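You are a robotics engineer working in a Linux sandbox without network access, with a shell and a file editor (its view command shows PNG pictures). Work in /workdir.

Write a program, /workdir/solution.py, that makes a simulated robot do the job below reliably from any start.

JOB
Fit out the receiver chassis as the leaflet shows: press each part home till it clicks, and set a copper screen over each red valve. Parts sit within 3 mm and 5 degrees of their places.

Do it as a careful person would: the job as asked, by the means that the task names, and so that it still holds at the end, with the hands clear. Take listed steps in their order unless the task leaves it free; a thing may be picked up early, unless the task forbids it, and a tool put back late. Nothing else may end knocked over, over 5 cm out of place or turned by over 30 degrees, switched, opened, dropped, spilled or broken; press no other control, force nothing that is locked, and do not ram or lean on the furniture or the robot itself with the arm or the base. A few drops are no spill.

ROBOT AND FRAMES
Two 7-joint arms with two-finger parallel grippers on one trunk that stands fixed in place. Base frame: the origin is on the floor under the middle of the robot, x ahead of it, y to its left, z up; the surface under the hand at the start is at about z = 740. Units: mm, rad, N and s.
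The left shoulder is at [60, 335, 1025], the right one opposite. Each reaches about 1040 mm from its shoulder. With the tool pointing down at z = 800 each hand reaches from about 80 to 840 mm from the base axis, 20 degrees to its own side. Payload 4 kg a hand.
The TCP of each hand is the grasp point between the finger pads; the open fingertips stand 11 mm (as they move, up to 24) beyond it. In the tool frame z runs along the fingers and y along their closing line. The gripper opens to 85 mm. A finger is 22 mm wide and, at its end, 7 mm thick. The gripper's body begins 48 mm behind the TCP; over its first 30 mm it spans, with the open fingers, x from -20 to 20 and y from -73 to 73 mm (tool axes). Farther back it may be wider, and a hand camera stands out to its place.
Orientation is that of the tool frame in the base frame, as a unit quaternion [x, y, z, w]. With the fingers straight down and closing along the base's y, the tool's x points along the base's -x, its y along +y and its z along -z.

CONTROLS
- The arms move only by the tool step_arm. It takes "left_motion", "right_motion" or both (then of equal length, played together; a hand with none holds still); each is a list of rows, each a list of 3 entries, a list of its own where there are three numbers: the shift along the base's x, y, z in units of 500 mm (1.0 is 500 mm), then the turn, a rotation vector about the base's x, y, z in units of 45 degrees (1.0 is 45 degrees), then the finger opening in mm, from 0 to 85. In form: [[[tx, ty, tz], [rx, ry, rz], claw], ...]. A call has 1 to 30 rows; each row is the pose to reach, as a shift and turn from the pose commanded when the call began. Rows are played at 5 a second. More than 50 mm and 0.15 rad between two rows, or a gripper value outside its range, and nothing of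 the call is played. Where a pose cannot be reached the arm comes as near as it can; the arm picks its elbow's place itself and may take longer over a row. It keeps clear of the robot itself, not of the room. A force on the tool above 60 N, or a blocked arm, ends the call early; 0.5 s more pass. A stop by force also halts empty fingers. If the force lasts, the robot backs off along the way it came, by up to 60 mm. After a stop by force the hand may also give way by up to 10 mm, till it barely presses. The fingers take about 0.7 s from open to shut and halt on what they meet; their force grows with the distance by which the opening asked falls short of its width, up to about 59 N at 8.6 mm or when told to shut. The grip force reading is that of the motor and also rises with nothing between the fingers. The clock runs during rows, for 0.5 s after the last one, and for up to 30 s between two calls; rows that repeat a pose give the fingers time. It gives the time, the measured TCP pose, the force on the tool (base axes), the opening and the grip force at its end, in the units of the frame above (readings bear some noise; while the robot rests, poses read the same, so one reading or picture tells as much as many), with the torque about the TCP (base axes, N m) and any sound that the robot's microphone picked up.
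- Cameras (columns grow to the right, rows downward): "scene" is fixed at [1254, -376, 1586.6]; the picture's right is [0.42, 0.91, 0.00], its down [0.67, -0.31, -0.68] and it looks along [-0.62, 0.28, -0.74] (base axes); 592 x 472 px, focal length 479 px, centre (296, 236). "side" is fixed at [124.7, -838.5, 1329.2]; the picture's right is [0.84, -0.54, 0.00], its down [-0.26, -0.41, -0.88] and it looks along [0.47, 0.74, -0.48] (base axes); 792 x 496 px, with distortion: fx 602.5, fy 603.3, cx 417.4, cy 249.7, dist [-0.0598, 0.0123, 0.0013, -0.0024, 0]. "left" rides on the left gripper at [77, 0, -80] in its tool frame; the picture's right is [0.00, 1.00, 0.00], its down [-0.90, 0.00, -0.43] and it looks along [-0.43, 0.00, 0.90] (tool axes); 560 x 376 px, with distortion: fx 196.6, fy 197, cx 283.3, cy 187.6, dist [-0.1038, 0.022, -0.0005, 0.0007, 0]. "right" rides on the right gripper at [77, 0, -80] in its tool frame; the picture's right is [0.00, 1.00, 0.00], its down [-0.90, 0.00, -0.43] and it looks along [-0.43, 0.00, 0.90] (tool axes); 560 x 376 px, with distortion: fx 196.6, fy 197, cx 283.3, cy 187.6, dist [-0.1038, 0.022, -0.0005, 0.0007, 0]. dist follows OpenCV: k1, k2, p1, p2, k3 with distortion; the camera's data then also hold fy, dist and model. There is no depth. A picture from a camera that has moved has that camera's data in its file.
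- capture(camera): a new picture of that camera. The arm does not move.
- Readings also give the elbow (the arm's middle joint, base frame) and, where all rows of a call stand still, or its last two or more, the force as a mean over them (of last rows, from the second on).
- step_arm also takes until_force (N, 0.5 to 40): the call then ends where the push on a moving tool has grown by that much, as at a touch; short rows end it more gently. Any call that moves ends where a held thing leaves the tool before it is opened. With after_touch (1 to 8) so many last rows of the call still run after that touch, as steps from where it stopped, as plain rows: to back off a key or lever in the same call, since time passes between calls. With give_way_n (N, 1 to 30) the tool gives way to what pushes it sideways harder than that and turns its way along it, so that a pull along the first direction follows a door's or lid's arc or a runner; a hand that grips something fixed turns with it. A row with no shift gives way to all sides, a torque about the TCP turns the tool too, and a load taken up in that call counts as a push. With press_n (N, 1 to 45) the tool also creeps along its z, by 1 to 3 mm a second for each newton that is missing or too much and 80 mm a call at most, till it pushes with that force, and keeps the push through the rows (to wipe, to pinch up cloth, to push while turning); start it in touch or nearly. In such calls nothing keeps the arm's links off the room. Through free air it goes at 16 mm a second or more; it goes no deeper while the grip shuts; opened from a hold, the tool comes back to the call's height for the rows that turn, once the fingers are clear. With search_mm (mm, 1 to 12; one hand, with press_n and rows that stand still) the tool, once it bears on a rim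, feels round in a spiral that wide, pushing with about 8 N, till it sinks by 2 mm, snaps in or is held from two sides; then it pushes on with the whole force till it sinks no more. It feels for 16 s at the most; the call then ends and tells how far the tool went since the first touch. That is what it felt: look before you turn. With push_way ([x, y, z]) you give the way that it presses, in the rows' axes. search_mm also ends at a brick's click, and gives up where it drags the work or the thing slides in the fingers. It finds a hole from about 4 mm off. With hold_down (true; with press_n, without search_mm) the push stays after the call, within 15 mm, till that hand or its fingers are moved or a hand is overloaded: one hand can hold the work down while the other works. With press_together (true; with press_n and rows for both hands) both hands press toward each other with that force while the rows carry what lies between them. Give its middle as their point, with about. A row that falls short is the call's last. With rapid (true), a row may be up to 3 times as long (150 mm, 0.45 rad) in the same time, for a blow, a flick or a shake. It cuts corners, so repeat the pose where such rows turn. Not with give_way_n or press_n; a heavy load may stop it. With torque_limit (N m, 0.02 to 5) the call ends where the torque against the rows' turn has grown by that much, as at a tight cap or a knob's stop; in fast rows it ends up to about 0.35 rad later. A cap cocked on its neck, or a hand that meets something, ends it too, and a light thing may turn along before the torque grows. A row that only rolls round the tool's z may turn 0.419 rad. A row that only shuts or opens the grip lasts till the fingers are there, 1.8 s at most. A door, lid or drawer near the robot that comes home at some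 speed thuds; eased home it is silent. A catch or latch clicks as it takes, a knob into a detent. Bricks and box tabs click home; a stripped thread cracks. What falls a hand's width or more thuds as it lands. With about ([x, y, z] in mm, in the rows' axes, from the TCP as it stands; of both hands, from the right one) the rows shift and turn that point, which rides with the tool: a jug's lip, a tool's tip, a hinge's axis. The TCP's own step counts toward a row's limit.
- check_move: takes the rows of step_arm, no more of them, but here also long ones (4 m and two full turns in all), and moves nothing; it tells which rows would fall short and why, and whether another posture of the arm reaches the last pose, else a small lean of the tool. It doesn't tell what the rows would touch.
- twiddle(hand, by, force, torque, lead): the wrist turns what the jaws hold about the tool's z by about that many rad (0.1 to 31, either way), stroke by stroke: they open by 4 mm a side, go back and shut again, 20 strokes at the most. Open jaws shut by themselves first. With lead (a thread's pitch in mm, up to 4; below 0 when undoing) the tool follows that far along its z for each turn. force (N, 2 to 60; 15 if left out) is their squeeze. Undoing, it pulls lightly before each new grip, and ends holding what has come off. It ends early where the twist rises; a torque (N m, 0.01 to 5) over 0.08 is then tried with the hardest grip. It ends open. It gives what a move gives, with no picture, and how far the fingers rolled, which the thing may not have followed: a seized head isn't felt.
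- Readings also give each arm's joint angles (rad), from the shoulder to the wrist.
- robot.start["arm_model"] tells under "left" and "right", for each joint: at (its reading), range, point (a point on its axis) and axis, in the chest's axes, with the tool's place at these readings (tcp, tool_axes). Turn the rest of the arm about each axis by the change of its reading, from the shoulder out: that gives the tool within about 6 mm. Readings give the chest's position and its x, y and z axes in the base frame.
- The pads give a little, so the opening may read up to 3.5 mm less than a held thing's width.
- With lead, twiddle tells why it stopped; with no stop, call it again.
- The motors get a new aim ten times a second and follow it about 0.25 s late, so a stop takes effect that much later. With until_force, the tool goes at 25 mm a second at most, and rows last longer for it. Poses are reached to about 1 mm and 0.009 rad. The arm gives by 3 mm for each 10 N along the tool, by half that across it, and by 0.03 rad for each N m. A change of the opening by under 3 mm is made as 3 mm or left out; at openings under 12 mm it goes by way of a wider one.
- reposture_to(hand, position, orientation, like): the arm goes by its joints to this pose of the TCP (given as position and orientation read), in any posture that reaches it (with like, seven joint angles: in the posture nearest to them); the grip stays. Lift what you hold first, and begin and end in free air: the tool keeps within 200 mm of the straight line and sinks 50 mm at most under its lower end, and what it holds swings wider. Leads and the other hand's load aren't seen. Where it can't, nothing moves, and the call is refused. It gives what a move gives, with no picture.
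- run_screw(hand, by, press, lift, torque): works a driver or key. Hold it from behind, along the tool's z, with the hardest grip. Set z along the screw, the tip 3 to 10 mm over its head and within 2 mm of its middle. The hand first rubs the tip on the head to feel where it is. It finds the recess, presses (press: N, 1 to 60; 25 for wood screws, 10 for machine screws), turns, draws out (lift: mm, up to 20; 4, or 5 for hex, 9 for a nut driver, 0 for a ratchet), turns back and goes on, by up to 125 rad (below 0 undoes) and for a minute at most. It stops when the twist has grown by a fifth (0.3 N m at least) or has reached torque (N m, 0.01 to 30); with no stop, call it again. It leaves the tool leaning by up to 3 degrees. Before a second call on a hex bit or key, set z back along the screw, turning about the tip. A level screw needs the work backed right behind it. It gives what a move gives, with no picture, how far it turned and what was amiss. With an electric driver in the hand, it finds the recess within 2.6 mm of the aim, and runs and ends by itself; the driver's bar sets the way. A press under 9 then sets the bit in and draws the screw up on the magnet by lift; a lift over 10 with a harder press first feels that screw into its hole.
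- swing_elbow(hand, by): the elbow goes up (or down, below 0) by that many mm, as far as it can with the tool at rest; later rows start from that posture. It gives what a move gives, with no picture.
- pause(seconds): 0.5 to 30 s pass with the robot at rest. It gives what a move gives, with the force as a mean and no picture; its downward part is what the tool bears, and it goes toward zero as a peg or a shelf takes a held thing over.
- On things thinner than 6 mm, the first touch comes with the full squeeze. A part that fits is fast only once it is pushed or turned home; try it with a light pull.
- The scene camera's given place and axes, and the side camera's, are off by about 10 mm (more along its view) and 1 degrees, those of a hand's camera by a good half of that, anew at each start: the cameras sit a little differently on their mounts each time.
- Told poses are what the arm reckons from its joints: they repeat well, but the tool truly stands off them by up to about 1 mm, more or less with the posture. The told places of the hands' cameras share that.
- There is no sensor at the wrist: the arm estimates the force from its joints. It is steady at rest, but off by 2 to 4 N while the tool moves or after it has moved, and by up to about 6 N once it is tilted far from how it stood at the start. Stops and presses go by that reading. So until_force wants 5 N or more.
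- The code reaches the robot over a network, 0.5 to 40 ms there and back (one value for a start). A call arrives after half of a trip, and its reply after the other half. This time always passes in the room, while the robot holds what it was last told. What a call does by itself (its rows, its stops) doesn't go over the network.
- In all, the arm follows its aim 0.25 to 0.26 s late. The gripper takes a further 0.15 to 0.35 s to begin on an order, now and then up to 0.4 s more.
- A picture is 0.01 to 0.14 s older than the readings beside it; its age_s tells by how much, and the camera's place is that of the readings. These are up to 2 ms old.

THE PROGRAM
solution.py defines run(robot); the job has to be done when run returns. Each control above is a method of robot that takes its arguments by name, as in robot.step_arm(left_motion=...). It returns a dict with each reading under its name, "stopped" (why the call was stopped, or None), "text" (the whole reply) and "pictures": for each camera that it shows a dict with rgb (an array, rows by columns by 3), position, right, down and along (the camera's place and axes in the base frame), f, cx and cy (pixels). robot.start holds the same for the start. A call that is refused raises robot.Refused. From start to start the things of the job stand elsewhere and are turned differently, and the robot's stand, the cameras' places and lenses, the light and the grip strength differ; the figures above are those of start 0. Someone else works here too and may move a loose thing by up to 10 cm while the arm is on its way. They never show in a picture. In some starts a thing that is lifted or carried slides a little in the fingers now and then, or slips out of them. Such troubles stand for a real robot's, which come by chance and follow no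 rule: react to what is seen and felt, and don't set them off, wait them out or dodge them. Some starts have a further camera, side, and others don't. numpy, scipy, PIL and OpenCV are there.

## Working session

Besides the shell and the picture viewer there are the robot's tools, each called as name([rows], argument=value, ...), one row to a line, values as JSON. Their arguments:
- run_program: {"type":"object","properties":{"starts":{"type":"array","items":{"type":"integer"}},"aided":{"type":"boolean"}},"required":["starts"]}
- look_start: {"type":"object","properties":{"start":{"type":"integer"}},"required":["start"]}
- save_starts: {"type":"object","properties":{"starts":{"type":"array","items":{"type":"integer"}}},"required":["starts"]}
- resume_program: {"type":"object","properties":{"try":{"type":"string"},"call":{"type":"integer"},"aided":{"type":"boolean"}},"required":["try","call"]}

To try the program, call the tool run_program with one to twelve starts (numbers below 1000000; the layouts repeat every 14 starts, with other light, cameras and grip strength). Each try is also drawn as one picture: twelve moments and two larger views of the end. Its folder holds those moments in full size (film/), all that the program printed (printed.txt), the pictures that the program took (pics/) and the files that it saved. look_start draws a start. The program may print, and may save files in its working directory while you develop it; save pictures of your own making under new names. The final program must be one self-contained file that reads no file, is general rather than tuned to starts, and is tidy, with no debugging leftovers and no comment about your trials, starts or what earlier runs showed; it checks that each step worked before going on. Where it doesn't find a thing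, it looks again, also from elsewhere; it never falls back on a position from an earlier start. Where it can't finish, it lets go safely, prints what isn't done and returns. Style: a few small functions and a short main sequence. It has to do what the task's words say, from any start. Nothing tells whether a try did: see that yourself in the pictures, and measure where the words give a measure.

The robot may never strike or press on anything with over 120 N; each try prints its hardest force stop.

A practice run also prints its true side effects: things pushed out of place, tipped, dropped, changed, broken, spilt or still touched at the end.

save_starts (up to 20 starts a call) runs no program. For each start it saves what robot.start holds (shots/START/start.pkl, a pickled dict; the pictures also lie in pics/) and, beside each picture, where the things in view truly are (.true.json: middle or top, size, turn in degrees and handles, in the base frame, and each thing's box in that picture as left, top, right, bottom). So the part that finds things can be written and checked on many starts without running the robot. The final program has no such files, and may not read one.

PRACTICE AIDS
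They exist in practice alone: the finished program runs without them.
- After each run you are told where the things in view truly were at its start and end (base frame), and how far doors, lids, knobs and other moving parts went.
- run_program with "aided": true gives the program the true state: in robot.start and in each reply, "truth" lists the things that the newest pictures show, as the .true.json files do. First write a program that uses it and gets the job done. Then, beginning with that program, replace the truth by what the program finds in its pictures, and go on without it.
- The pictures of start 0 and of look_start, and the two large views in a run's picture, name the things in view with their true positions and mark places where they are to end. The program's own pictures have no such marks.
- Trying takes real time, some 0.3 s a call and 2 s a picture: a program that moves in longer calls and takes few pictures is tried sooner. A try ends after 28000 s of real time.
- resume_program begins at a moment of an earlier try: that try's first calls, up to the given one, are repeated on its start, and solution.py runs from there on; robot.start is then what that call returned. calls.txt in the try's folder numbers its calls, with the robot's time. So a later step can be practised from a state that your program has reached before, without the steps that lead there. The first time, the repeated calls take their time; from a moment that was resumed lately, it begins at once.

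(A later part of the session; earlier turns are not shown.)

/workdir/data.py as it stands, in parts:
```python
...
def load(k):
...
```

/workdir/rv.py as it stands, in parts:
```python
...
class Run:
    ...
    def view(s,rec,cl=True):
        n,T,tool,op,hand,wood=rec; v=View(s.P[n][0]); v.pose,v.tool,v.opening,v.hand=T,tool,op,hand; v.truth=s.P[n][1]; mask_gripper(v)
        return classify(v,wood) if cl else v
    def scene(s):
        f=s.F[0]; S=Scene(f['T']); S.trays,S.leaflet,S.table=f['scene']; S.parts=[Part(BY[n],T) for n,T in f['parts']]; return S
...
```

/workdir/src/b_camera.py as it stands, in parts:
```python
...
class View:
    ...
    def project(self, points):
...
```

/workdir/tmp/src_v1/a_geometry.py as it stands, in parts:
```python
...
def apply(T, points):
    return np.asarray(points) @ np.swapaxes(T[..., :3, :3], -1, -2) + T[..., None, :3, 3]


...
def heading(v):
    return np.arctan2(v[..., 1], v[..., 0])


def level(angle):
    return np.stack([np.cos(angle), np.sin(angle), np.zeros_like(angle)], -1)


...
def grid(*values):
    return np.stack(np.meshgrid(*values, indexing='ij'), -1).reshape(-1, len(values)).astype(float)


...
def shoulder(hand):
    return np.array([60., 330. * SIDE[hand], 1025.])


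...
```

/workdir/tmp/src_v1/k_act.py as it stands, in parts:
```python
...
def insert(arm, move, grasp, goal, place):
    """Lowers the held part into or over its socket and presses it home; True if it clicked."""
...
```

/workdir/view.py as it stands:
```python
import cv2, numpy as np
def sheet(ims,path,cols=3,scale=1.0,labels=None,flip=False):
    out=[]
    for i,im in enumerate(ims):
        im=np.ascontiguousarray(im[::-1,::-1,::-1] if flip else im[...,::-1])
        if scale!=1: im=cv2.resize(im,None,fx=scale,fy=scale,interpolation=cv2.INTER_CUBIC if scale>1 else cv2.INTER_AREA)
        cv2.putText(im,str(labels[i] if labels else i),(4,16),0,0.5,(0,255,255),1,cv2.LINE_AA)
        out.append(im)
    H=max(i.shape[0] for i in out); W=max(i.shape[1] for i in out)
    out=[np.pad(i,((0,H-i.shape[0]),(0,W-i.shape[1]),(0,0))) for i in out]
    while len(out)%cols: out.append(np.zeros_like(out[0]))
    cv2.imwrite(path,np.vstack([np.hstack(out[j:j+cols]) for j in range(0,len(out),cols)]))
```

```bash
cd /workdir; cat runs/009_start0/log.txt | head -150; cat t8.py
```

```text
13#5 chassis [641. -50. 784.] 25.09
84#43 explored [641.3 -49.9 784. ] -0.06 [1, -1] True missing [] [8.2 7.6 8.2 8.  7.2 7.  8.  9.  8.8 7.7 8.6 7.  7.9 7.6 8.9 8.6 7.3 7.4]
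84#43 large knob left fit [796.4  44.9 753.2] axis [-0.3 -0.  10. ] angle 15.00 [-3.3  0.  29.3] 2.10
124#51   close [-0.7  0.5 -1.1] 1.51 0.67
129#54   width 41.3 [-1.1  1.1  1.6]
132#57   held [ -1.9   0.7 -11.4] tilt [-5.6  1.8] 0.75 0.75
138#61   held [ -2.2   0.9 -11.2] tilt [-4.8  1.4] 0.73 0.73
142#63   down None [-0.   0.1  3.6] [-0.6  0.8  0.6]
143#64   press 14 None [ 1.2 -0.6  3.5] [-3.8  2.7 12.7]
145#65   press 24 None [ 0.7 -2.7  1.3] [-6.2  2.8 23.2]
147#66   press 34 None [ 0.4 -4.6 -3.3] [-8.7  2.9 32.8]
148#67   press 45 None [ 0.2 -4.9 -5.2] [-13.3   5.1  44.7]
149#68   eased [ 0.2 -4.9 -5.3] [-13.2   5.2  44.7]
157#74   seat [-1.9 -8.   5.7] tilt [5.9 7.9] 0.44 2
157#74 small knob right fit [ 734.8 -526.4  753.2] axis [-0.2 -0.1 10. ] angle 0.00 [-2.5  0.  29.1] 1.35
174#82   close [-1.6 -0.7 -1.8] 1.23 0.76
179#85   width 27.3 [2.1 0.4 1.7]
182#88   held [-3.5  0.1 -9.2] tilt [-5.7 -0.9] 0.82 0.82
185#90   held [-2.6  0.1 -7.1] tilt [-3.8 -0.9] 0.66 0.66
189#92   down None [0.1 0.2 7.3] [0.7 0.  3.2]
190#93   press 14 None [0.1 0.2 7.2] [-2.4 -2.1 13.8]
192#94   press 24 None [0.1 0.8 6.3] [-5.4 -3.6 23.5]
194#95   press 34 None [-0.9  3.9 -0.3] [-8.6 -2.8 30.6]
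196#96   press 45 None [-0.1  5.5 -9.3] [-13.   -2.2  42.8]
196#97   eased [-0.1  5.5 -9.3] [-12.9  -2.2  42.8]
205#104   seat [-0.2  0.2 -0.2] tilt [ 4.4 -1. ] 0.21 2
205#104 small knob left fit [766.  373.  759.5] axis [ 0.1  0.  10. ] angle -15.00 [-1.2  0.  30.7] 1.78
220#112   close [ 1.5 -2.   1. ] 0.69 0.79
225#115   width 27.7 [-1.3  1.3  1.3]
228#118   held [ 1.3 -0.1 -0.9] tilt [0.6 0.1] 0.81 0.81
232#121   held [ 0.9 -0.  -0.7] tilt [0.4 0.2] 0.66 0.66
235#123   down None [-0.2 -1.6 12.4] [ 0.  -1.8  1.5]
239#125   search None [ 0.3 -2.5  1.8] [0.1 0.6 2. ] stopped in row 5 (left hand): it sank and bears again, or is
241#126   press 14 None [ 0.4 -2.9  1.3] [-3.7  4.  13.9]
243#127   press 24 None [ 0.3 -3.   1.1] [-6.8  7.4 23.5]
244#128   press 34 snap [-0.1 -2.8  0. ] [-10.1  10.   34. ]
245#129   eased [-0.1 -2.8  0. ] [-10.2  10.   34.1]
254#136   seat [ 0.3 -0.4  1.6] tilt [-0.5 -1.8] 0.62 2
254#136 fuse right fit [ 804.8 -318.5  748.8] axis [-3.5  9.2  1.5] angle -30.00 [-14.8   0.   40.3] 2.99
276#147   close [-1.6  2.2  0.2] 5.08 0.69
282#150   width 17.9 [ 1.7 -0.7  2.7]
284#153   held [13.   2.1 -8.3] tilt [3.6 0.5] 0.72 0.72
290#156   held [12.7  1.9 -7.7] tilt [2.3 0.6] 0.40 0.40
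294#158   down None [-0.   0.5 -0.7] [0.5 0.9 3.8]
296#159   press 14 None [ 0.3  0.3 -0.9] [-1.6 -0.5 14.4]
298#160   press 24 None [ 1.5 -0.9 -1.9] [-2.2 -1.7 23.3]
299#161   press 34 None [ 1.8 -1.  -2. ] [-4.8 -2.9 34.5]
301#162   press 45 None [ 2.9 -0.2 -6.7] [-2.6 -2.7 41. ]
302#163   eased [ 2.9 -0.2 -6.7] [-2.6 -3.2 40.4]
311#170   seat [-0.9  3.2  0.6] tilt [ 15.2 -21.1] 0.50 2
311#170 lamp right detour [ 624.6 -309.8  757.3] axis [  0.6 -10.   -0.7] angle -90.00 [-22.2   0.   19. ] 5.84
332#176   close [ 0.2  0.7 -0.8] 7.77 0.72
337#179   width 15.6 [0.4 0.4 2. ]
351#186   laid [-0.   0.1  1.3] [ 0.7 -0.1  2.3]
383#207 everywhere; missing ['lamp']
411#224 everywhere; missing []
411#224 lamp right fit [ 577.8 -549.3  748.3] axis [-9.5 -3.   0.2] angle 45.00 [-19.9   0.   33.9] 3.95
426#232   close [-5.2  0.6  1.9] 1.02 0.70
431#235   width 0.0 [-1.6  0.7  5.8]
434#236   MISHAP the fingers did not close on the part
469#257 everywhere; missing ['lamp']
500#274 everywhere; missing []
500#274 lamp right fit [ 584.5 -550.9  748.7] axis [-9.9 -1.1  0.1] angle -45.00 [-19.9   0.   33.9] 3.86
514#280   close [ 1.  -0.7 -0.1] 3.90 0.73
520#283   width 15.6 [-0.8  0.2  2.4]
523#286   held [ 3.5 -0.  -1.2] tilt [ 2.7 -0.1] 0.64 0.64
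530#289   held [-3.5 -0.  -1.4] tilt [-11.    0.2] 0.55 0.55
534#291   down None [ 0.4 -0.2 14.5] [ 1.3 -1.3  2.9]
540#293   search None [-2.   0.4  8.5] [ 2.7 -0.2  3.6] stopped in row 5 (right hand): it sank and bears again, or i
542#294   press 14 None [-2.2  0.5  8.3] [-0.5 -1.8 13.7]
544#295   press 24 None [-2.4  0.7  8.1] [-5.4 -2.9 24.1]
546#296   press 34 None [-2.4  0.9  7.6] [-9.  -4.2 33.8]
547#297   press 45 None [-1.6  0.9  4.2] [-10.6  -4.6  41. ]
548#298   eased [-1.6  0.8  4. ] [-10.4  -4.7  40.7]
558#305   seat [ 0.2 -0.7 -6.6] tilt [5.  2.9] 0.38 2
558#305 capacitor right fit [ 476.1 -199.8  755.2] axis [-3.1  9.5 -0.1] angle -30.00 [-9.5  0.  40.7] 1.32
578#313   close [-1.7 -1.7 -2.4] 0.58 0.74
583#316   width 30.0 [ 2.1 -0.8  2.4]
586#319   held [ 0.8  0.1 -1.1] tilt [ 1.3 -0.1] 0.61 0.61
596#324   held [ 2.   0.2 -1. ] tilt [ 0.9 -0.2] 0.60 0.60
600#326   down None [-0.1  0.   9.7] [-1.8 -0.4  0.9]
604#328   search None [0.5 2.2 1. ] [-1.4  0.9  0.3] stopped in row 5 (right hand): it sank and bears again, or i
606#329   press 14 None [0.6 2.2 0.7] [-6.3 -1.9 13.4]
608#330   press 24 None [0.6 2.1 0.5] [-10.3  -4.   23.7]
610#331   press 34 snap [ 0.3  2.4 -0.9] [-15.6  -5.8  34.1]
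610#332   eased [ 0.3  2.4 -0.9] [-15.1  -5.5  33.2]
627#340   seat [-0.3  8.6 -0.4] tilt [ 0.4 -7.8] 0.60 2
627#340 capacitor right detour [ 867.4 -417.4  756.9] axis [ 9.7  2.2 -0.7] angle 105.00 [-18.1   0.   -1.2] 3.77
638#347   close [ 1.3 -0.2 -3.7] 4.26 0.80
644#350   width 29.6 [-0.5 -1.9  0.7]
660#355   laid [ 0.5  0.1 -1.1] [ 0.5 -1.2  2.6]
697#379 everywhere; missing ['capacitor']
726#396 everywhere; missing []
726#396 capacitor right fit [ 577.  -558.9  754.7] axis [-9.6 -2.8 -0. ] angle 45.00 [-14.4   0.   61.9] 1.91
741#402   close [0.8 2.3 0.3] 0.64 0.63
746#405   width 29.6 [-1.5  0.7  3.5]
749#408   held [ 0.4  0.1 -3.1] tilt [-0.2  0. ] 0.39 0.39
749#409 REFUSED reposture_to it found no way there; nothing moved
758#412   held [ 0.9  0.1 -5.7] tilt [0.1 0. ] 0.38 0.38
764#414   down None [0.7 0.2 1.7] [-0.3  0.9  2.1]
765#415   press 14 None [1.  0.1 1.3] [-1.9  0.3 13.6]
767#416   press 24 None [ 1.1 -0.1  1.2] [-5.6 -2.5 23.5]
769#417   press 34 snap [ 0.6 -0.2  0.3] [-10.1  -3.9  33.1]
769#418   eased [ 0.6 -0.2  0.3] [-10.1  -4.   33.2]
777#424   seat [ 0.2 -0.5 -2.4] tilt [0.2 1.1] 0.61 2
777#424 square can right fit [ 626.1 -374.1  783. ] axis [-0. -0. 10.] angle 0.00 [-0.   0.  58.7] 0.00
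783#429   close [0.2 0.2 1.3] 0.40 0.40
783#429   MISHAP the part is not where it was
812#448 everywhere; missing ['square can']
846#465 everywhere; missing []
846#465 square can right fit [ 626.1 -374.3  783.2] axis [ 0. -0. 10.] angle 0.00 [-0.   0.  58.7] 0.00
864#470   close [-1.1  0.9 -0.9] 0.17 0.75
870#473   width 32.0 [ 0.9 -0.1  2.1]
872#476   held [ 2.  -0.   3.1] tilt [1.1 0. ] 0.23 0.23
876#479   held [32.6 -0.  18.3] tilt [-35.4   0. ] 0.26 0.44
881#481   down None [0.5 1.  5.7] [0.2 0.8 2.2]
899#483   search None [-0.3  4.3  5.7] [-4.1 -6.4  9. ] None
901#484   press 14 None [-0.1  4.1  5.6] [-6.3 -8.2 15. ]
902#485   press 24 None [0.1 3.6 5.2] [-9.4 -9.5 23.9]
904#486   press 34 None [0.2 3.5 5.1] [-11.5 -11.9  33.8]
906#487   press 45 None [1.1 3.4 3.9] [-12.7 -14.5  43.7]
907#488   eased [1.1 3.4 3.8] [-12.6 -14.4  43.9]
912#492   seat [ 0.1 -0.1 -7.3] tilt [-0.4  7.4] 0.14 1
912#492 square can left fit [626.4 275.4 783. ] axis [ 0.  0. 10.] angle -30.00 [-9.4  0.  55.6] 0.57
928#500   close [ 1.3 -2.3  0.8] 0.79 0.86
933#503   width 32.0 [-1.8  0.5  1.3]
936#506   held [-1.   0.   0.8] tilt [ 0.5 -0.1] 0.61 0.69
942#509   held [0.8 0.1 0.6] tilt [-3. -0.] 0.58 0.58
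946#511   down None [ 0.5 -1.2  7.6] [ 2.4 -3.3 -2. ]
965#513   search None [ 2.7 -1.1  5. ] [-12.7  -2.    9.8] None
967#514   press 14 None [ 2.7 -1.1  5. ] [-14.6  -0.4  14.4]
968#515   press 24 None [ 2.7 -1.1  4.5] [-17.6   2.4  23.4]
970#516   press 34 snap [ 1.3 -0.4  2.8] [-23.2   9.6  34. ]
971#517   eased [ 1.3 -0.4  2.8] [-23.3   8.7  32.8]
976#519 HEARD pop
982#524   seat [-0.   1.2 -0. ] tilt [ 0.9 -2. ] 0.62 2
982#524 blue coil left fit [566.5 367.  762.2] axis [-1.  -9.9 -0.5] angle -30.00 [-12.    0.   36.7] 1.91
991#530   close [ 0.7 -0.3 -1.8] 2.64 0.91
996#533   width 29.2 [ 1.5 -0.6  0.8]
999#536   held [ 0.1 -0.   0.2] tilt [1.7 0.2] 0.70 0.70
1004#539   held [ 0.1 -0.   0.4] tilt [1.3 0.1] 0.54 0.54
1008#541   down None [ 0.1 -0.2 11.1] [-3.1  0.1 -0.6]
1013#543   search None [ 0.7 -2.8  2.5] [-0.9 -1.2  2.2] stopped in row 5 (left hand): it sank and bears again, or is
1015#544   press 14 None [ 0.9 -3.1  1.6] [-3.3  0.5 13.2]
1016#545   press 24 snap [ 0.4 -3.6  0.9] [-7.8  0.5 23.6]
1017#546   eased [ 0.4 -3.6  0.9] [-8.   0.6 23.6]
1029#554   seat [ 0.5 -1.7  1.5] tilt [ 1.  -0.2] 0.66 2
1029#554 green coil left fit [728.8 166.8 762.4] axis [-8.3  5.6  0.1] angle 60.00 [-18.2   0.   53. ] 3.41
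1046#562   close [ 1.5 -0.7  1.3] 0.44 0.85
1051#565   width 29.2 [-0.4  1.6 -0.4]
from t7 import *
from h_scene import *
ORDER=[RED,RED,GREEN,BLUE,CAPACITOR,CAPACITOR,GOLD,SCREEN,SCREEN,CAN,CAN,CLEAR,CLEAR,LARGE_KNOB,SMALL_KNOB,SMALL_KNOB,LAMP,FUSE]
def one(k):
    V,C,truth=prep(k); t0=time.time(); S=Scene(C); S.chart(V); t1=time.time(); msg=''; R=[]
    for kind in ORDER:
        p=S.find(kind,V)
        if p is None: msg+=f' [no {kind.name}]'; continue
        S.parts.append(p)
        ts=[t for t in truth if NAMES.get(t['name'],t['name'])==kind.name]; e=np.zeros(3); dt=0
        if ts:
            t=min(ts,key=lambda t:norm(t['centre']-p.middle)); e=p.middle-t['centre']; tilt=np.degrees(np.arccos(p.pose[2,2])); dt=abs(tilt-t['tilt'])
            if kind in(SCREEN,CAPACITOR): dt=min(dt,abs(180-tilt-t['tilt']))
            if norm(e)>3.5 or dt>6: msg+=f' [{kind.name} {norm(e):.0f}mm {dt:.0f}deg q{p.fit:.2f}]'
        R.append((kind.name,p.pose,e,dt,p.fit,draw(S.best_views(V,p.corners,[p])[-1],kind,p.pose)))
    M=mosaic(V,C,744,res=2.); 
    def px(P): L=apply(inv(C),P); return np.c_[(700-L[:,1])/2,(420-L[:,0])/2].round().astype(np.int32)
    cv2.polylines(M,[px(np.c_[S.table[:,0],np.full(len(S.table),740)])],True,(0,255,0))
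    for side,T in S.trays.items():
        cv2.polylines(M,[px(apply(T,np.array([[1,1,0],[1,-1,0],[-1,-1,0],[-1,1,0]])*[150,110,0]))],True,(255,0,0))
        for x,y,r in TRAY_RINGS[side]: cv2.circle(M,tuple(map(int,px(apply(T,[[x,y,0]]))[0])),r//2,(255,0,0))
    if S.leaflet is not None: cv2.polylines(M,[px(apply(S.leaflet,[[0,210,0],[0,-210,0]]))],True,(255,0,255))
    print(k,f'{t1-t0:.0f}s {time.time()-t1:.0f}s',msg,flush=True)
    return k,R,M,(S.chassis,S.trays,S.leaflet,S.table)
if __name__=='__main__':
    from multiprocessing import Pool; import collections
    ks=[int(a) for a in sys.argv[1:]] or KS
    with Pool(2) as P: A=P.map(one,ks,1)
    pickle.dump(A,open('tmp/fits.pkl','wb'))
    sheet([a[2] for a in A[:12]],'tmp/b.png',3,labels=ks)
    E=collections.defaultdict(list)
    for a in A:
        for r in a[1]: E[r[0]].append(r)
    out=[]
    for n,l in E.items():
        e=np.array([[norm(r[2]),r[2][2],r[2]@r[1][:3,2],r[3],r[4]] for r in l]); print(f'{n:14s}',len(l),'err,z,axial,tilt,q',np.median(e,0),'minq',e[:,4].min().round(2))
        l.sort(key=lambda r:r[4]); out+=[r[5] for r in (l*9)[:6]+(l*2)[-2:]]
    sheet(out,'tmp/a.png',16,labels=['']*200)
```

```bash
cd /workdir; export OMP_NUM_THREADS=1 OPENBLAS_NUM_THREADS=1; cat > t20.py <<'E'
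import sys; sys.path.insert(0,'src')
from e_motion import *
import pickle
np.set_printoptions(suppress=True,precision=2,linewidth=200)
for k in (0,14,28,42):
    L=pickle.load(open(f'runs/010_start{k}/L.pkl','rb')); print(k)
    for tag,hand,aim,P,j,F,M,st in L:
        if tag=='turn': continue
        out=level(heading(P[:3,3]-shoulder(hand))); B=np.stack([out,np.cross(UP,out),UP],1)
        d=P[:3,3]-aim[:3,3]; r=Rotation.from_matrix(P[:3,:3]@aim[:3,:3].T).as_rotvec()
        if tag in('free','back') or F[2]>15: print(f'  {tag:6s}',d@B,np.degrees(r)@B,F@B)
E
python t20.py
```

```text
0
  free   [-0.15 -0.48 -0.1 ] [ 0.29  0.22 -0.02] [0.3 0.1 1.5]
  push   [0.  0.  8.9] [ 0.04 -0.11 -0.  ] [-5.69  1.16 17.4 ]
  push   [ 0.   0.  11.9] [ 0.07 -0.22 -0.  ] [-7.95  2.73 23.3 ]
  push   [-1.61 -1.18 11.9 ] [ 0.04 -0.11 -0.14] [-11.33   1.24  24.5 ]
  push   [ 1.53  1.12 11.9 ] [ 0.11 -0.33 -0.  ] [-4.13  2.92 22.1 ]
  push   [ 3.2   2.23 11.9 ] [ 0.36 -0.36 -0.  ] [-2.67  4.49 21.7 ]
  push   [ 2.71 -0.49 11.9 ] [ 0.14 -0.44 -0.  ] [-1.8   1.78 21.  ]
  push   [ 0.41  2.66 11.9 ] [ 0.33 -0.25 -0.  ] [-6.9   5.35 23.4 ]
  push   [ 0.06 -0.08 11.9 ] [ 0.18 -0.18 -0.11] [-8.01  2.8  23.1 ]
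  back   [ 0.06  1.28 -0.2 ] [-0.18 -0.18 -0.11] [-0.3 -0.1  0.4]
  free   [0.36 0.02 0.3 ] [-0.04 -0.25 -0.11] [ 0.22  0.04 -0.5 ]
  both   [0. 0. 0.] [0. 0. 0.] [-0.51  0.87 23.9 ]
  free   [ -3.8    1.31 -12.9 ] [0.07 0.14 0.25] [-1.32  0.28 -1.  ]
  free   [-3.49  1.91 -1.9 ] [ 0.04 -0.11  0.36] [-5.54  1.16 20.1 ]
  give   [-1.72  1.34 14.4 ] [1.37 3.94 0.08] [ 1.32 -0.28 46.7 ]
  free   [-12.91   3.88 -12.6 ] [1.31 6.44 0.05] [-0.7   0.11 -1.  ]
14
  free   [0.27 0.43 0.07] [-0.12 -0.21  0.06] [-1.25  0.83  0.3 ]
  push   [0.06 0.08 8.9 ] [-0.17 -0.47  0.14] [-5.48 -1.77 19.4 ]
  push   [ 0.06  0.08 11.9 ] [-0.07 -0.5   0.16] [-7.23 -2.06 25.6 ]
  push   [-1.53  1.13 11.9 ] [-0.03 -0.28  0.29] [-9.92 -0.88 26.8 ]
  push   [ 1.64 -0.96 11.9 ] [-0.21 -0.69  0.01] [-4.81 -2.94 24.2 ]
  push   [ 3.23 -2.01 11.9 ] [-0.31 -0.92  0.13] [-3.18 -2.82 23.7 ]
  push   [ 0.68 -2.6  11.9 ] [-0.24 -0.42 -0.03] [-6.33 -4.33 25.4 ]
  push   [ 2.77  0.57 11.9 ] [ 0.03 -0.77 -0.04] [-2.55 -0.23 23.1 ]
  push   [ 0.14  0.03 11.9 ] [ 0.1  -0.44  0.1 ] [-7.31 -1.65 25.5 ]
  back   [0.33 0.14 0.  ] [ 0.13  0.22 -0.23] [-0.01  1.08  0.2 ]
  free   [0.22 0.33 0.1 ] [ 0.13  0.22 -0.23] [-0.25  0.53 -0.6 ]
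  both   [0. 0. 0.] [0. 0. 0.] [-2.33 -0.26 25.2 ]
  free   [ -3.16  -0.44 -13.  ] [ 0.3  0.9 -0.1] [ 0.02  0.58 -1.4 ]
  free   [-3.05 -0.63 -1.9 ] [-0.    0.69  0.34] [-4.76 -1.06 23.7 ]
  give   [-1.41 -0.15 13.9 ] [-0.79  4.15  0.22] [ 0.61 -0.16 49.  ]
  free   [-10.79  -0.57 -12.4 ] [-0.34  6.25 -0.06] [-0.5   0.69 -2.2 ]
28
  free   [-0.36 -0.4  -0.5 ] [0.17 0.27 0.  ] [ 0.22 -0.23  0.9 ]
  push   [-0.14 -0.18 12.  ] [ 0.03 -0.11 -0.  ] [-3.75  0.65 18.8 ]
  push   [-1.94 -1.04 12.  ] [-0.06 -0.25 -0.  ] [-7.97 -0.49 19.9 ]
  push   [ 1.58  0.64 12.  ] [-0.04 -0.36 -0.  ] [-1.33  0.69 18.2 ]
  push   [ 3.29  1.46 12.1 ] [ 0.15 -0.67 -0.  ] [ 2.58  1.57 17.2 ]
  push   [ 2.31 -1.11 12.  ] [-0.1  -0.61 -0.  ] [ 1.47 -0.52 16.9 ]
  push   [ 0.76  2.36 12.  ] [ 0.08 -0.34 -0.  ] [-1.93  2.18 17.7 ]
  push   [-0.14 -0.18 12.  ] [-0.06 -0.25 -0.  ] [-3.75  0.2  17.9 ]
  back   [-0.91 -0.66  0.2 ] [-0.42 -0.21 -0.11] [0.94 0.12 0.1 ]
  free   [-1.07  0.38  0.5 ] [-0.4  -0.32  0.  ] [-0.67  0.24 -0.6 ]
  both   [0. 0. 0.] [0. 0. 0.] [-2.35  0.98 25.5 ]
  free   [ -4.33   0.49 -17.  ] [ 0.05  1.31 -0.11] [ 0.65 -0.91 -0.8 ]
  free   [-4.38  0.35 -1.7 ] [0.13 0.97 0.25] [-9.56  0.53 23.7 ]
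  give   [-4.82  0.36 14.1 ] [-0.06 -0.25 -0.11] [ 4.54 -1.38 42.9 ]
  free   [-14.65   2.93 -16.1 ] [ 0.21  1.69 -0.11] [-0.27 -0.13 -0.5 ]
42
  free   [0.31 0.44 0.07] [-0.15  0.02 -0.21] [-0.63 -0.02  0.9 ]
  push   [-0.03 -0.1   8.9 ] [-0.06 -0.72 -0.11] [-7.23 -1.23 17.8 ]
  push   [-0.12 -0.07 11.9 ] [-0.14 -0.97 -0.  ] [-8.67 -1.54 23.  ]
  push   [-2.04  0.49 11.9 ] [-0.23 -0.85 -0.04] [-12.18  -1.77  24.6 ]
  push   [ 1.7 -0.6 11.9] [-0.13 -1.23 -0.1 ] [-4.83 -1.2  21.5 ]
  push   [ 3.52 -1.13 11.8 ] [-0.27 -1.47 -0.15] [-1.3  -2.33 20.3 ]
  push   [ 1.07 -2.4  11.9 ] [-0.39 -1.19 -0.09] [-5.27 -3.78 22.3 ]
  push   [ 2.23  1.23 11.9 ] [-0.03 -1.24 -0.06] [-3.84  1.12 21.1 ]
  push   [-0.12 -0.07 11.9 ] [-0.03 -0.98  0.04] [-8.04 -1.51 23.3 ]
  back   [-0.54 -0.05  0.  ] [ 0.09 -0.27  0.3 ] [-0.8 -0.6  1. ]
  free   [-0.04 -0.51 -0.3 ] [ 0.09 -0.27  0.3 ] [-0.98 -0.86  0.3 ]
  both   [0. 0. 0.] [0. 0. 0.] [-1.77 -0.74 25.  ]
  free   [ -3.19  -0.22 -14.4 ] [ 0.12  1.64 -0.05] [-0.29 -0.64  1.3 ]
  free   [-2.94 -0.08 -1.9 ] [ 0.1   0.39 -0.12] [-6.81 -3.02 25.2 ]
  give   [-4.45 -0.27 13.6 ] [ 0.49 -3.34 -0.21] [ 0.29  0.64 45.2 ]
  free   [-13.28  -2.44 -13.5 ] [ 0.72  0.05 -0.21] [-1.4  -0.54  1.  ]
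```

View /workdir/tmp/a.png

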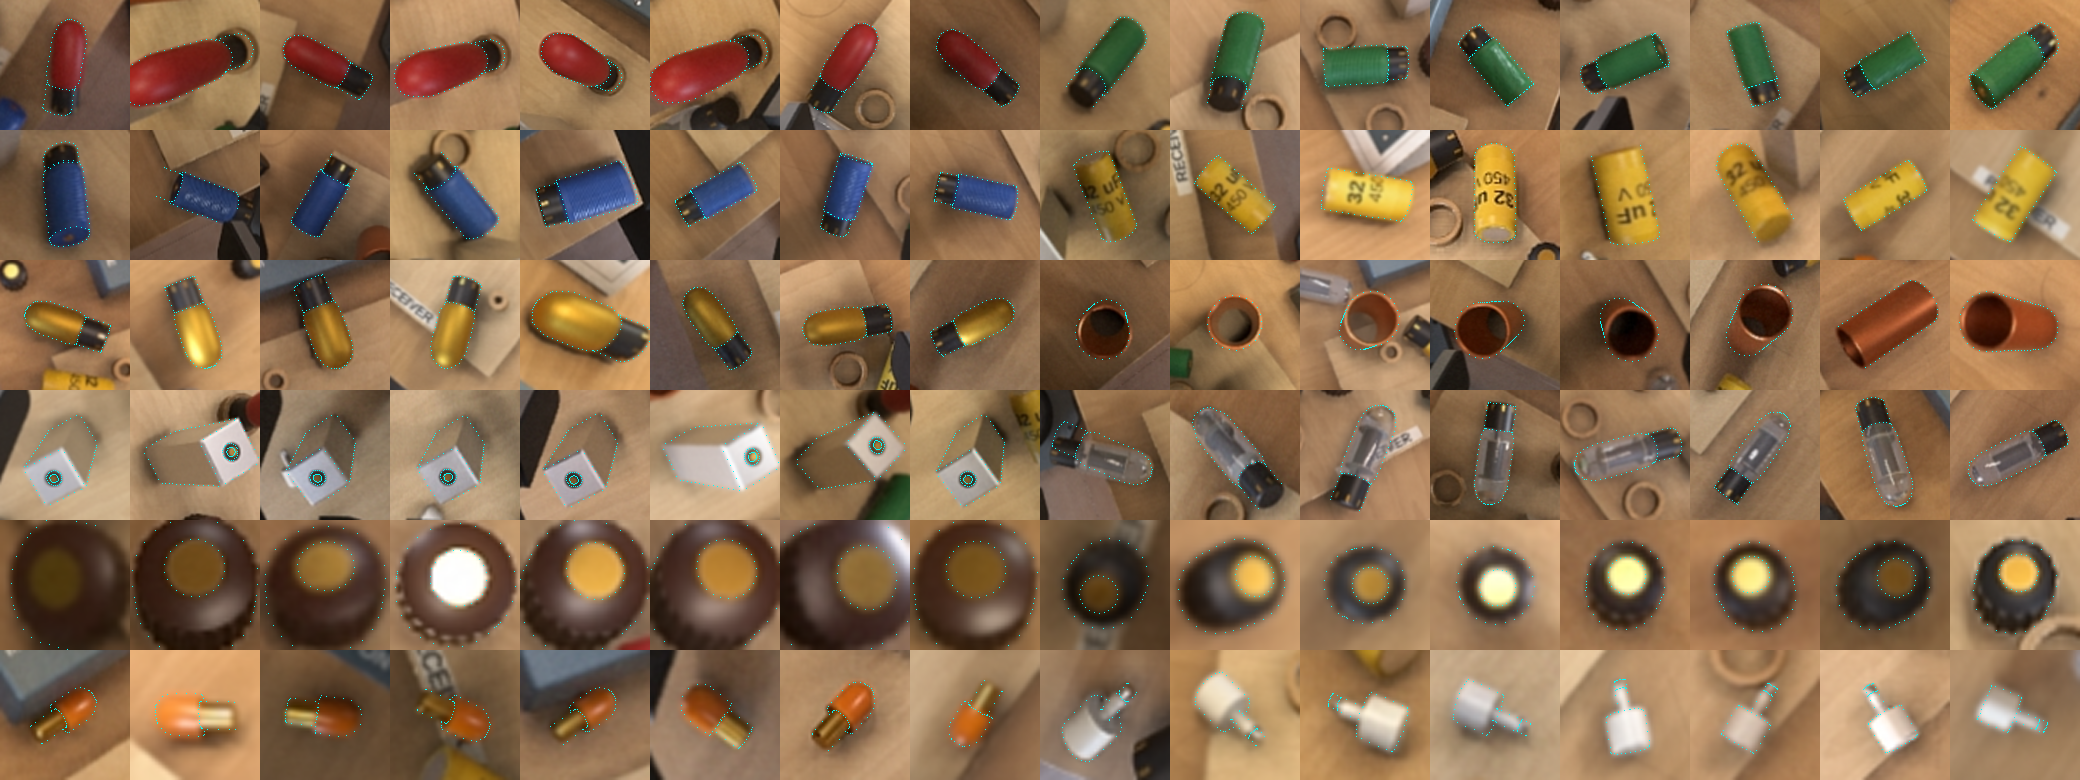

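```bash
cd /workdir; grep -n -B6 -A6 "STOP\|REFUSED" runs/009_start105/log.txt | cut -c1-220 | head -90; grep -c . runs/009_start105/log.txt; ls runs/009_start105 | head -20; grep -n "blocked" runs/009_start105/calls.txt | head
```

```text
52-402#206   held [11.8 -1.8 -5.8] tilt [ 5.1 -0.3] 0.72 0.72
53-407#209   held [-13.6   1.3   3.2] tilt [18.6 -1.5] 0.52 0.52
54-412#211   down None [-1.  -0.8  3.5] [ 0.5 -1.  -0.9]
55-414#212   press 14 None [-0.8 -0.9  1.6] [-5.4  3.  12. ]
56-415#213   press 24 None [-0.9 -0.9  1.1] [-8.1  6.  24. ]
57-417#214   press 34 None [-1.6 -2.9 -4.3] [-9.2  7.7 29.8]
58:419#215 STOP step_arm stopped in row 6 (left hand): the force on the tool passed its limit at 60 N (the readings are from after the stop); the commanded pose is now the mea
59-419#215   press 45 None [ -1.6  -3.9 -10.8] [-1.3  0.4 -0.1]
60-420#216   eased [ -1.6  -3.9 -10.8] [-1.6  0.8  0.6]
61-429#223   seat [ 0.1  4.5 -1.6] tilt [ -4.1 -16.8] 0.27 2
62-429#223 lamp right detour [ 560.  -239.6  750.3] axis [9.8 0.2 1.9] angle 90.00 [-20.7   0.   16. ] 7.30
63-450#234   close [-1.8 -0.9 -1.9] 11.05 0.08
64-450#234   MISHAP the part is not where it was
--
196-1533#811   eased [-6.2 -0.5 -2.1] [-3.5  4.5 40.9]
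197-1546#818   seat [ 0.6 -0.7  0.9] tilt [-6.4  0.1] 0.64 2
198-1546#818 copper screen right fit [ 920.6 -329.5  777. ] axis [-0.  0. 10.] angle 45.00 [-6.  0. 71.] 0.96
199-1567#827   close [ 0.4  0.6 -0.1] 0.42 0.60
200-1572#830   width 41.5 [0.7 1.  1.5]
201-1575#833   held [-1.   1.   7.5] tilt [ 0.6 -0.9] 0.00 0.00
202:1577#834 STOP reposture_to stopped (right hand): the held thing left the tool; the commanded pose is now the measured one
203-1577#834 HEARD thud
204-1586#837   MISHAP the part slipped out
205-1617#856 everywhere; missing ['copper screen']
206-1645#873 everywhere; missing []
207-1645#873 copper screen right fit [1034.9 -363.2  767.9] axis [-9.   3.8 -2. ] angle -45.00 [-11.   0.  66.] 2.37
208-1664#881   close [ 8.6  1.7 -6. ] 11.71 0.68
209-1671#884   width 42.5 [1.4 0.7 1.4]
210-1674#887   held [2.3 1.1 1.4] tilt [-2.4 -1. ] 0.96 0.96
211:1676#888 STOP reposture_to stopped (right hand): the arm was blocked; the commanded pose is now the measured one
212:1677#889 STOP reposture_to stopped (right hand): the arm was blocked; the commanded pose is now the measured one
213-1677#889   MISHAP no way there
214-1712#909 everywhere; missing ['copper screen']
215-1741#926 everywhere; missing []
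216-1741#926 copper screen right fit [1028.5 -363.4  761.3] axis [-9.6  2.8  0.1] angle -30.00 [-8.8  0.  64.5] 1.62
217-1763#934   close [-0.5  0.7 -0.6] 0.76 0.88
218-1768#937   width 41.5 [0.9 0.7 0. ]
--
223-1795#950   eased [-0.7 -2.8  1.9] [-0.1  0.1  0.6]
224-1800#954   seat [0.  0.  0.8] tilt [0.2 0.6] 0.41 1
225-1800#954 copper screen left fit [829.8 189.3 759.9] axis [-9.9 -1.5  0. ] angle -60.00 [-12.    0.   66.3] 2.40
226-1817#962   close [0.1 0.3 0.3] 0.24 0.98
227-1823#965   width 41.5 [-1.4  1.3  0.7]
228-1825#968   held [-0.3 -0.5 -0.5] tilt [0.5 0.4] 0.93 0.93
229:1827#970 REFUSED reposture_to it found no way there; nothing moved
230-1836#973   held [-0.2 -0.5 -0.5] tilt [0.4 0.3] 0.89 0.89
231-1842#975   down None [ 0.1 -0.1 -1.4] [-1.5  1.9 -0.7]
232-1843#976   eased [ 0.1 -0.1 -1.4] [-1.4  1.9 -1. ]
233-1857#982   seat [-0.1 -0.2 -1. ] tilt [-1.1 -0.1] 0.28 2
234-1857#982 gold valve right detour [ 799.  -229.9  755.3] axis [10.   0.  -0.2] angle -105.00 [-18.    0.   35.8] 3.81
235-1882#993   close [-0.  -0.2  1.3] 0.61 0.76
274
calls.txt
film
film.png
fits.pkl
log.txt
pics
pics.pkl
printed.txt
solution.py
```

```bash
cd /workdir; export OMP_NUM_THREADS=1 OPENBLAS_NUM_THREADS=1; cat > t21.py <<'E'
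import pickle,numpy as np,sys
from view import sheet
def stream(p):
    out=[]
    with open(p,'rb') as f:
        while True:
            try: out.append(pickle.load(f))
            except Exception: return out
F=stream('runs/009_start105/fits.pkl'); P=stream('runs/009_start105/pics.pkl')
ims=[];lab=[]
for f in F:
    if 1560<f['t']<1680 and f['tag'] in('held','close'):
        n=f['views'][-1][0]; ims.append(P[n][0]['rgb']); lab.append(f"{f['t']:.0f} {f['tag']}")
        print(f['t'],f['tag'],f['views'][-1][2][:3].round(2),[(t['centre'],t['tilt']) for t in P[n][1] if t['name']=='copper screen'])
sheet(ims,'tmp/a.png',2,labels=lab)
print(F[0]['scene'][1][:3], F[0]['T'][:3])
E
python t21.py; sed -n 885,892p runs/009_start105/calls.txt
```

```text
1566.9 close [[ 6.7000e-01 -3.0000e-01  6.7000e-01  8.8461e+02]
 [-2.2000e-01 -9.5000e-01 -2.2000e-01 -3.1755e+02]
 [ 7.1000e-01  0.0000e+00 -7.1000e-01  8.4317e+02]] [([830.0, 189.0, 761.0], 90), ([920.0, -329.0, 777.0], 0)]
1575.1 held [[ 6.8000e-01 -3.1000e-01  6.7000e-01  9.1549e+02]
 [-2.2000e-01 -9.5000e-01 -2.2000e-01 -3.2713e+02]
 [ 7.1000e-01  0.0000e+00 -7.1000e-01  8.7027e+02]] [([830.0, 189.0, 761.0], 90), ([920.0, -329.0, 836.0], 0)]
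1663.9 close [[ 4.7000e-01 -3.6000e-01  8.0000e-01  9.7077e+02]
 [-3.1000e-01 -9.2000e-01 -2.4000e-01 -3.4248e+02]
 [ 8.3000e-01 -1.3000e-01 -5.5000e-01  7.9718e+02]] [([830.0, 189.0, 761.0], 90), ([1041.0, -361.0, 761.0], 90)]
1673.7 held [[ 6.40000e-01 -2.80000e-01  7.20000e-01  1.01526e+03]
 [-2.70000e-01 -9.50000e-01 -1.20000e-01 -3.53510e+02]
 [ 7.20000e-01 -1.20000e-01 -6.80000e-01  8.30890e+02]] [([830.0, 189.0, 761.0], 90), ([1041.0, -360.0, 820.0], 90)]
[[ 9.93926698e-01  1.10044170e-01  0.00000000e+00  8.82356846e+02]
 [-1.10044170e-01  9.93926698e-01  0.00000000e+00 -3.02933348e+01]
 [ 0.00000000e+00  0.00000000e+00  1.00000000e+00  7.40000000e+02]] [[ 9.99999550e-01  9.48306892e-04  0.00000000e+00  6.42859599e+02]
 [-9.48306892e-04  9.99999550e-01  0.00000000e+00 -5.02638980e+01]
 [ 0.00000000e+00  0.00000000e+00  1.00000000e+00  7.84000000e+02]]
885 1672.4 s step_arm
886 1673.7 s step_arm
887 1673.8 s capture
888 1675.8 s reposture_to
889 1677.0 s reposture_to
890 1679.2 s step_arm
891 1682.5 s step_arm
892 1685.1 s reposture_to
```

View /workdir/tmp/a.png

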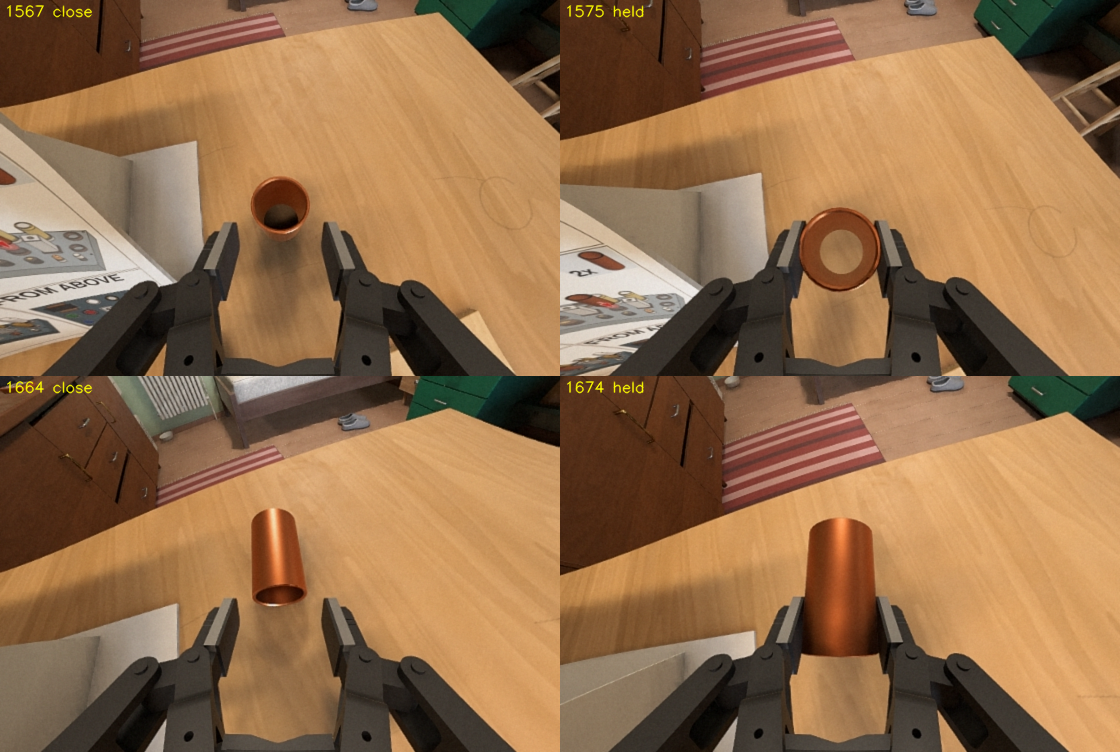

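```bash
cd /workdir; export OMP_NUM_THREADS=1 OPENBLAS_NUM_THREADS=1; cat > t22.py <<'E'
from rv import *
R=Run('009_start105'); S=R.scene(); ims=[]
b=np.r_[grid(np.linspace(0,152,20),[-210,210]),grid([0,152],np.linspace(-210,210,40))]@np.array([[1,0,1.7],[0,1,0]]); B=apply(S.leaflet,b)
recs=[f['views'][-1] for f in R.F if 1560<f['t']<1680 and f['tag']=='held']
for r in recs+R.F[0]['views'][:1]+R.F[0]['views'][4:5]+R.F[0]['views'][8:10]:
    v=R.view(r,False); im=v.rgb.astype(np.uint8).copy()
    for p in v.project(B).round().astype(int): cv2.circle(im,tuple(map(int,p)),1,(255,0,255),-1)
    ims.append(im)
sheet(ims,'tmp/a.png',3)
E
python t22.py; python - <<'E'
from PIL import Image; import glob
print(sorted(glob.glob('/workdir/runs/009_start105/film/*')))
E
```

```text
['/workdir/runs/009_start105/film/00_0s.png', '/workdir/runs/009_start105/film/01_57s.png', '/workdir/runs/009_start105/film/02_138s.png', '/workdir/runs/009_start105/film/03_215s.png', '/workdir/runs/009_start105/film/04_349s.png', '/workdir/runs/009_start105/film/05_538s.png', '/workdir/runs/009_start105/film/06_744s.png', '/workdir/runs/009_start105/film/07_971s.png', '/workdir/runs/009_start105/film/08_1200s.png', '/workdir/runs/009_start105/film/09_1478s.png', '/workdir/runs/009_start105/film/10_1818s.png', '/workdir/runs/009_start105/film/11_2174s.png']
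```

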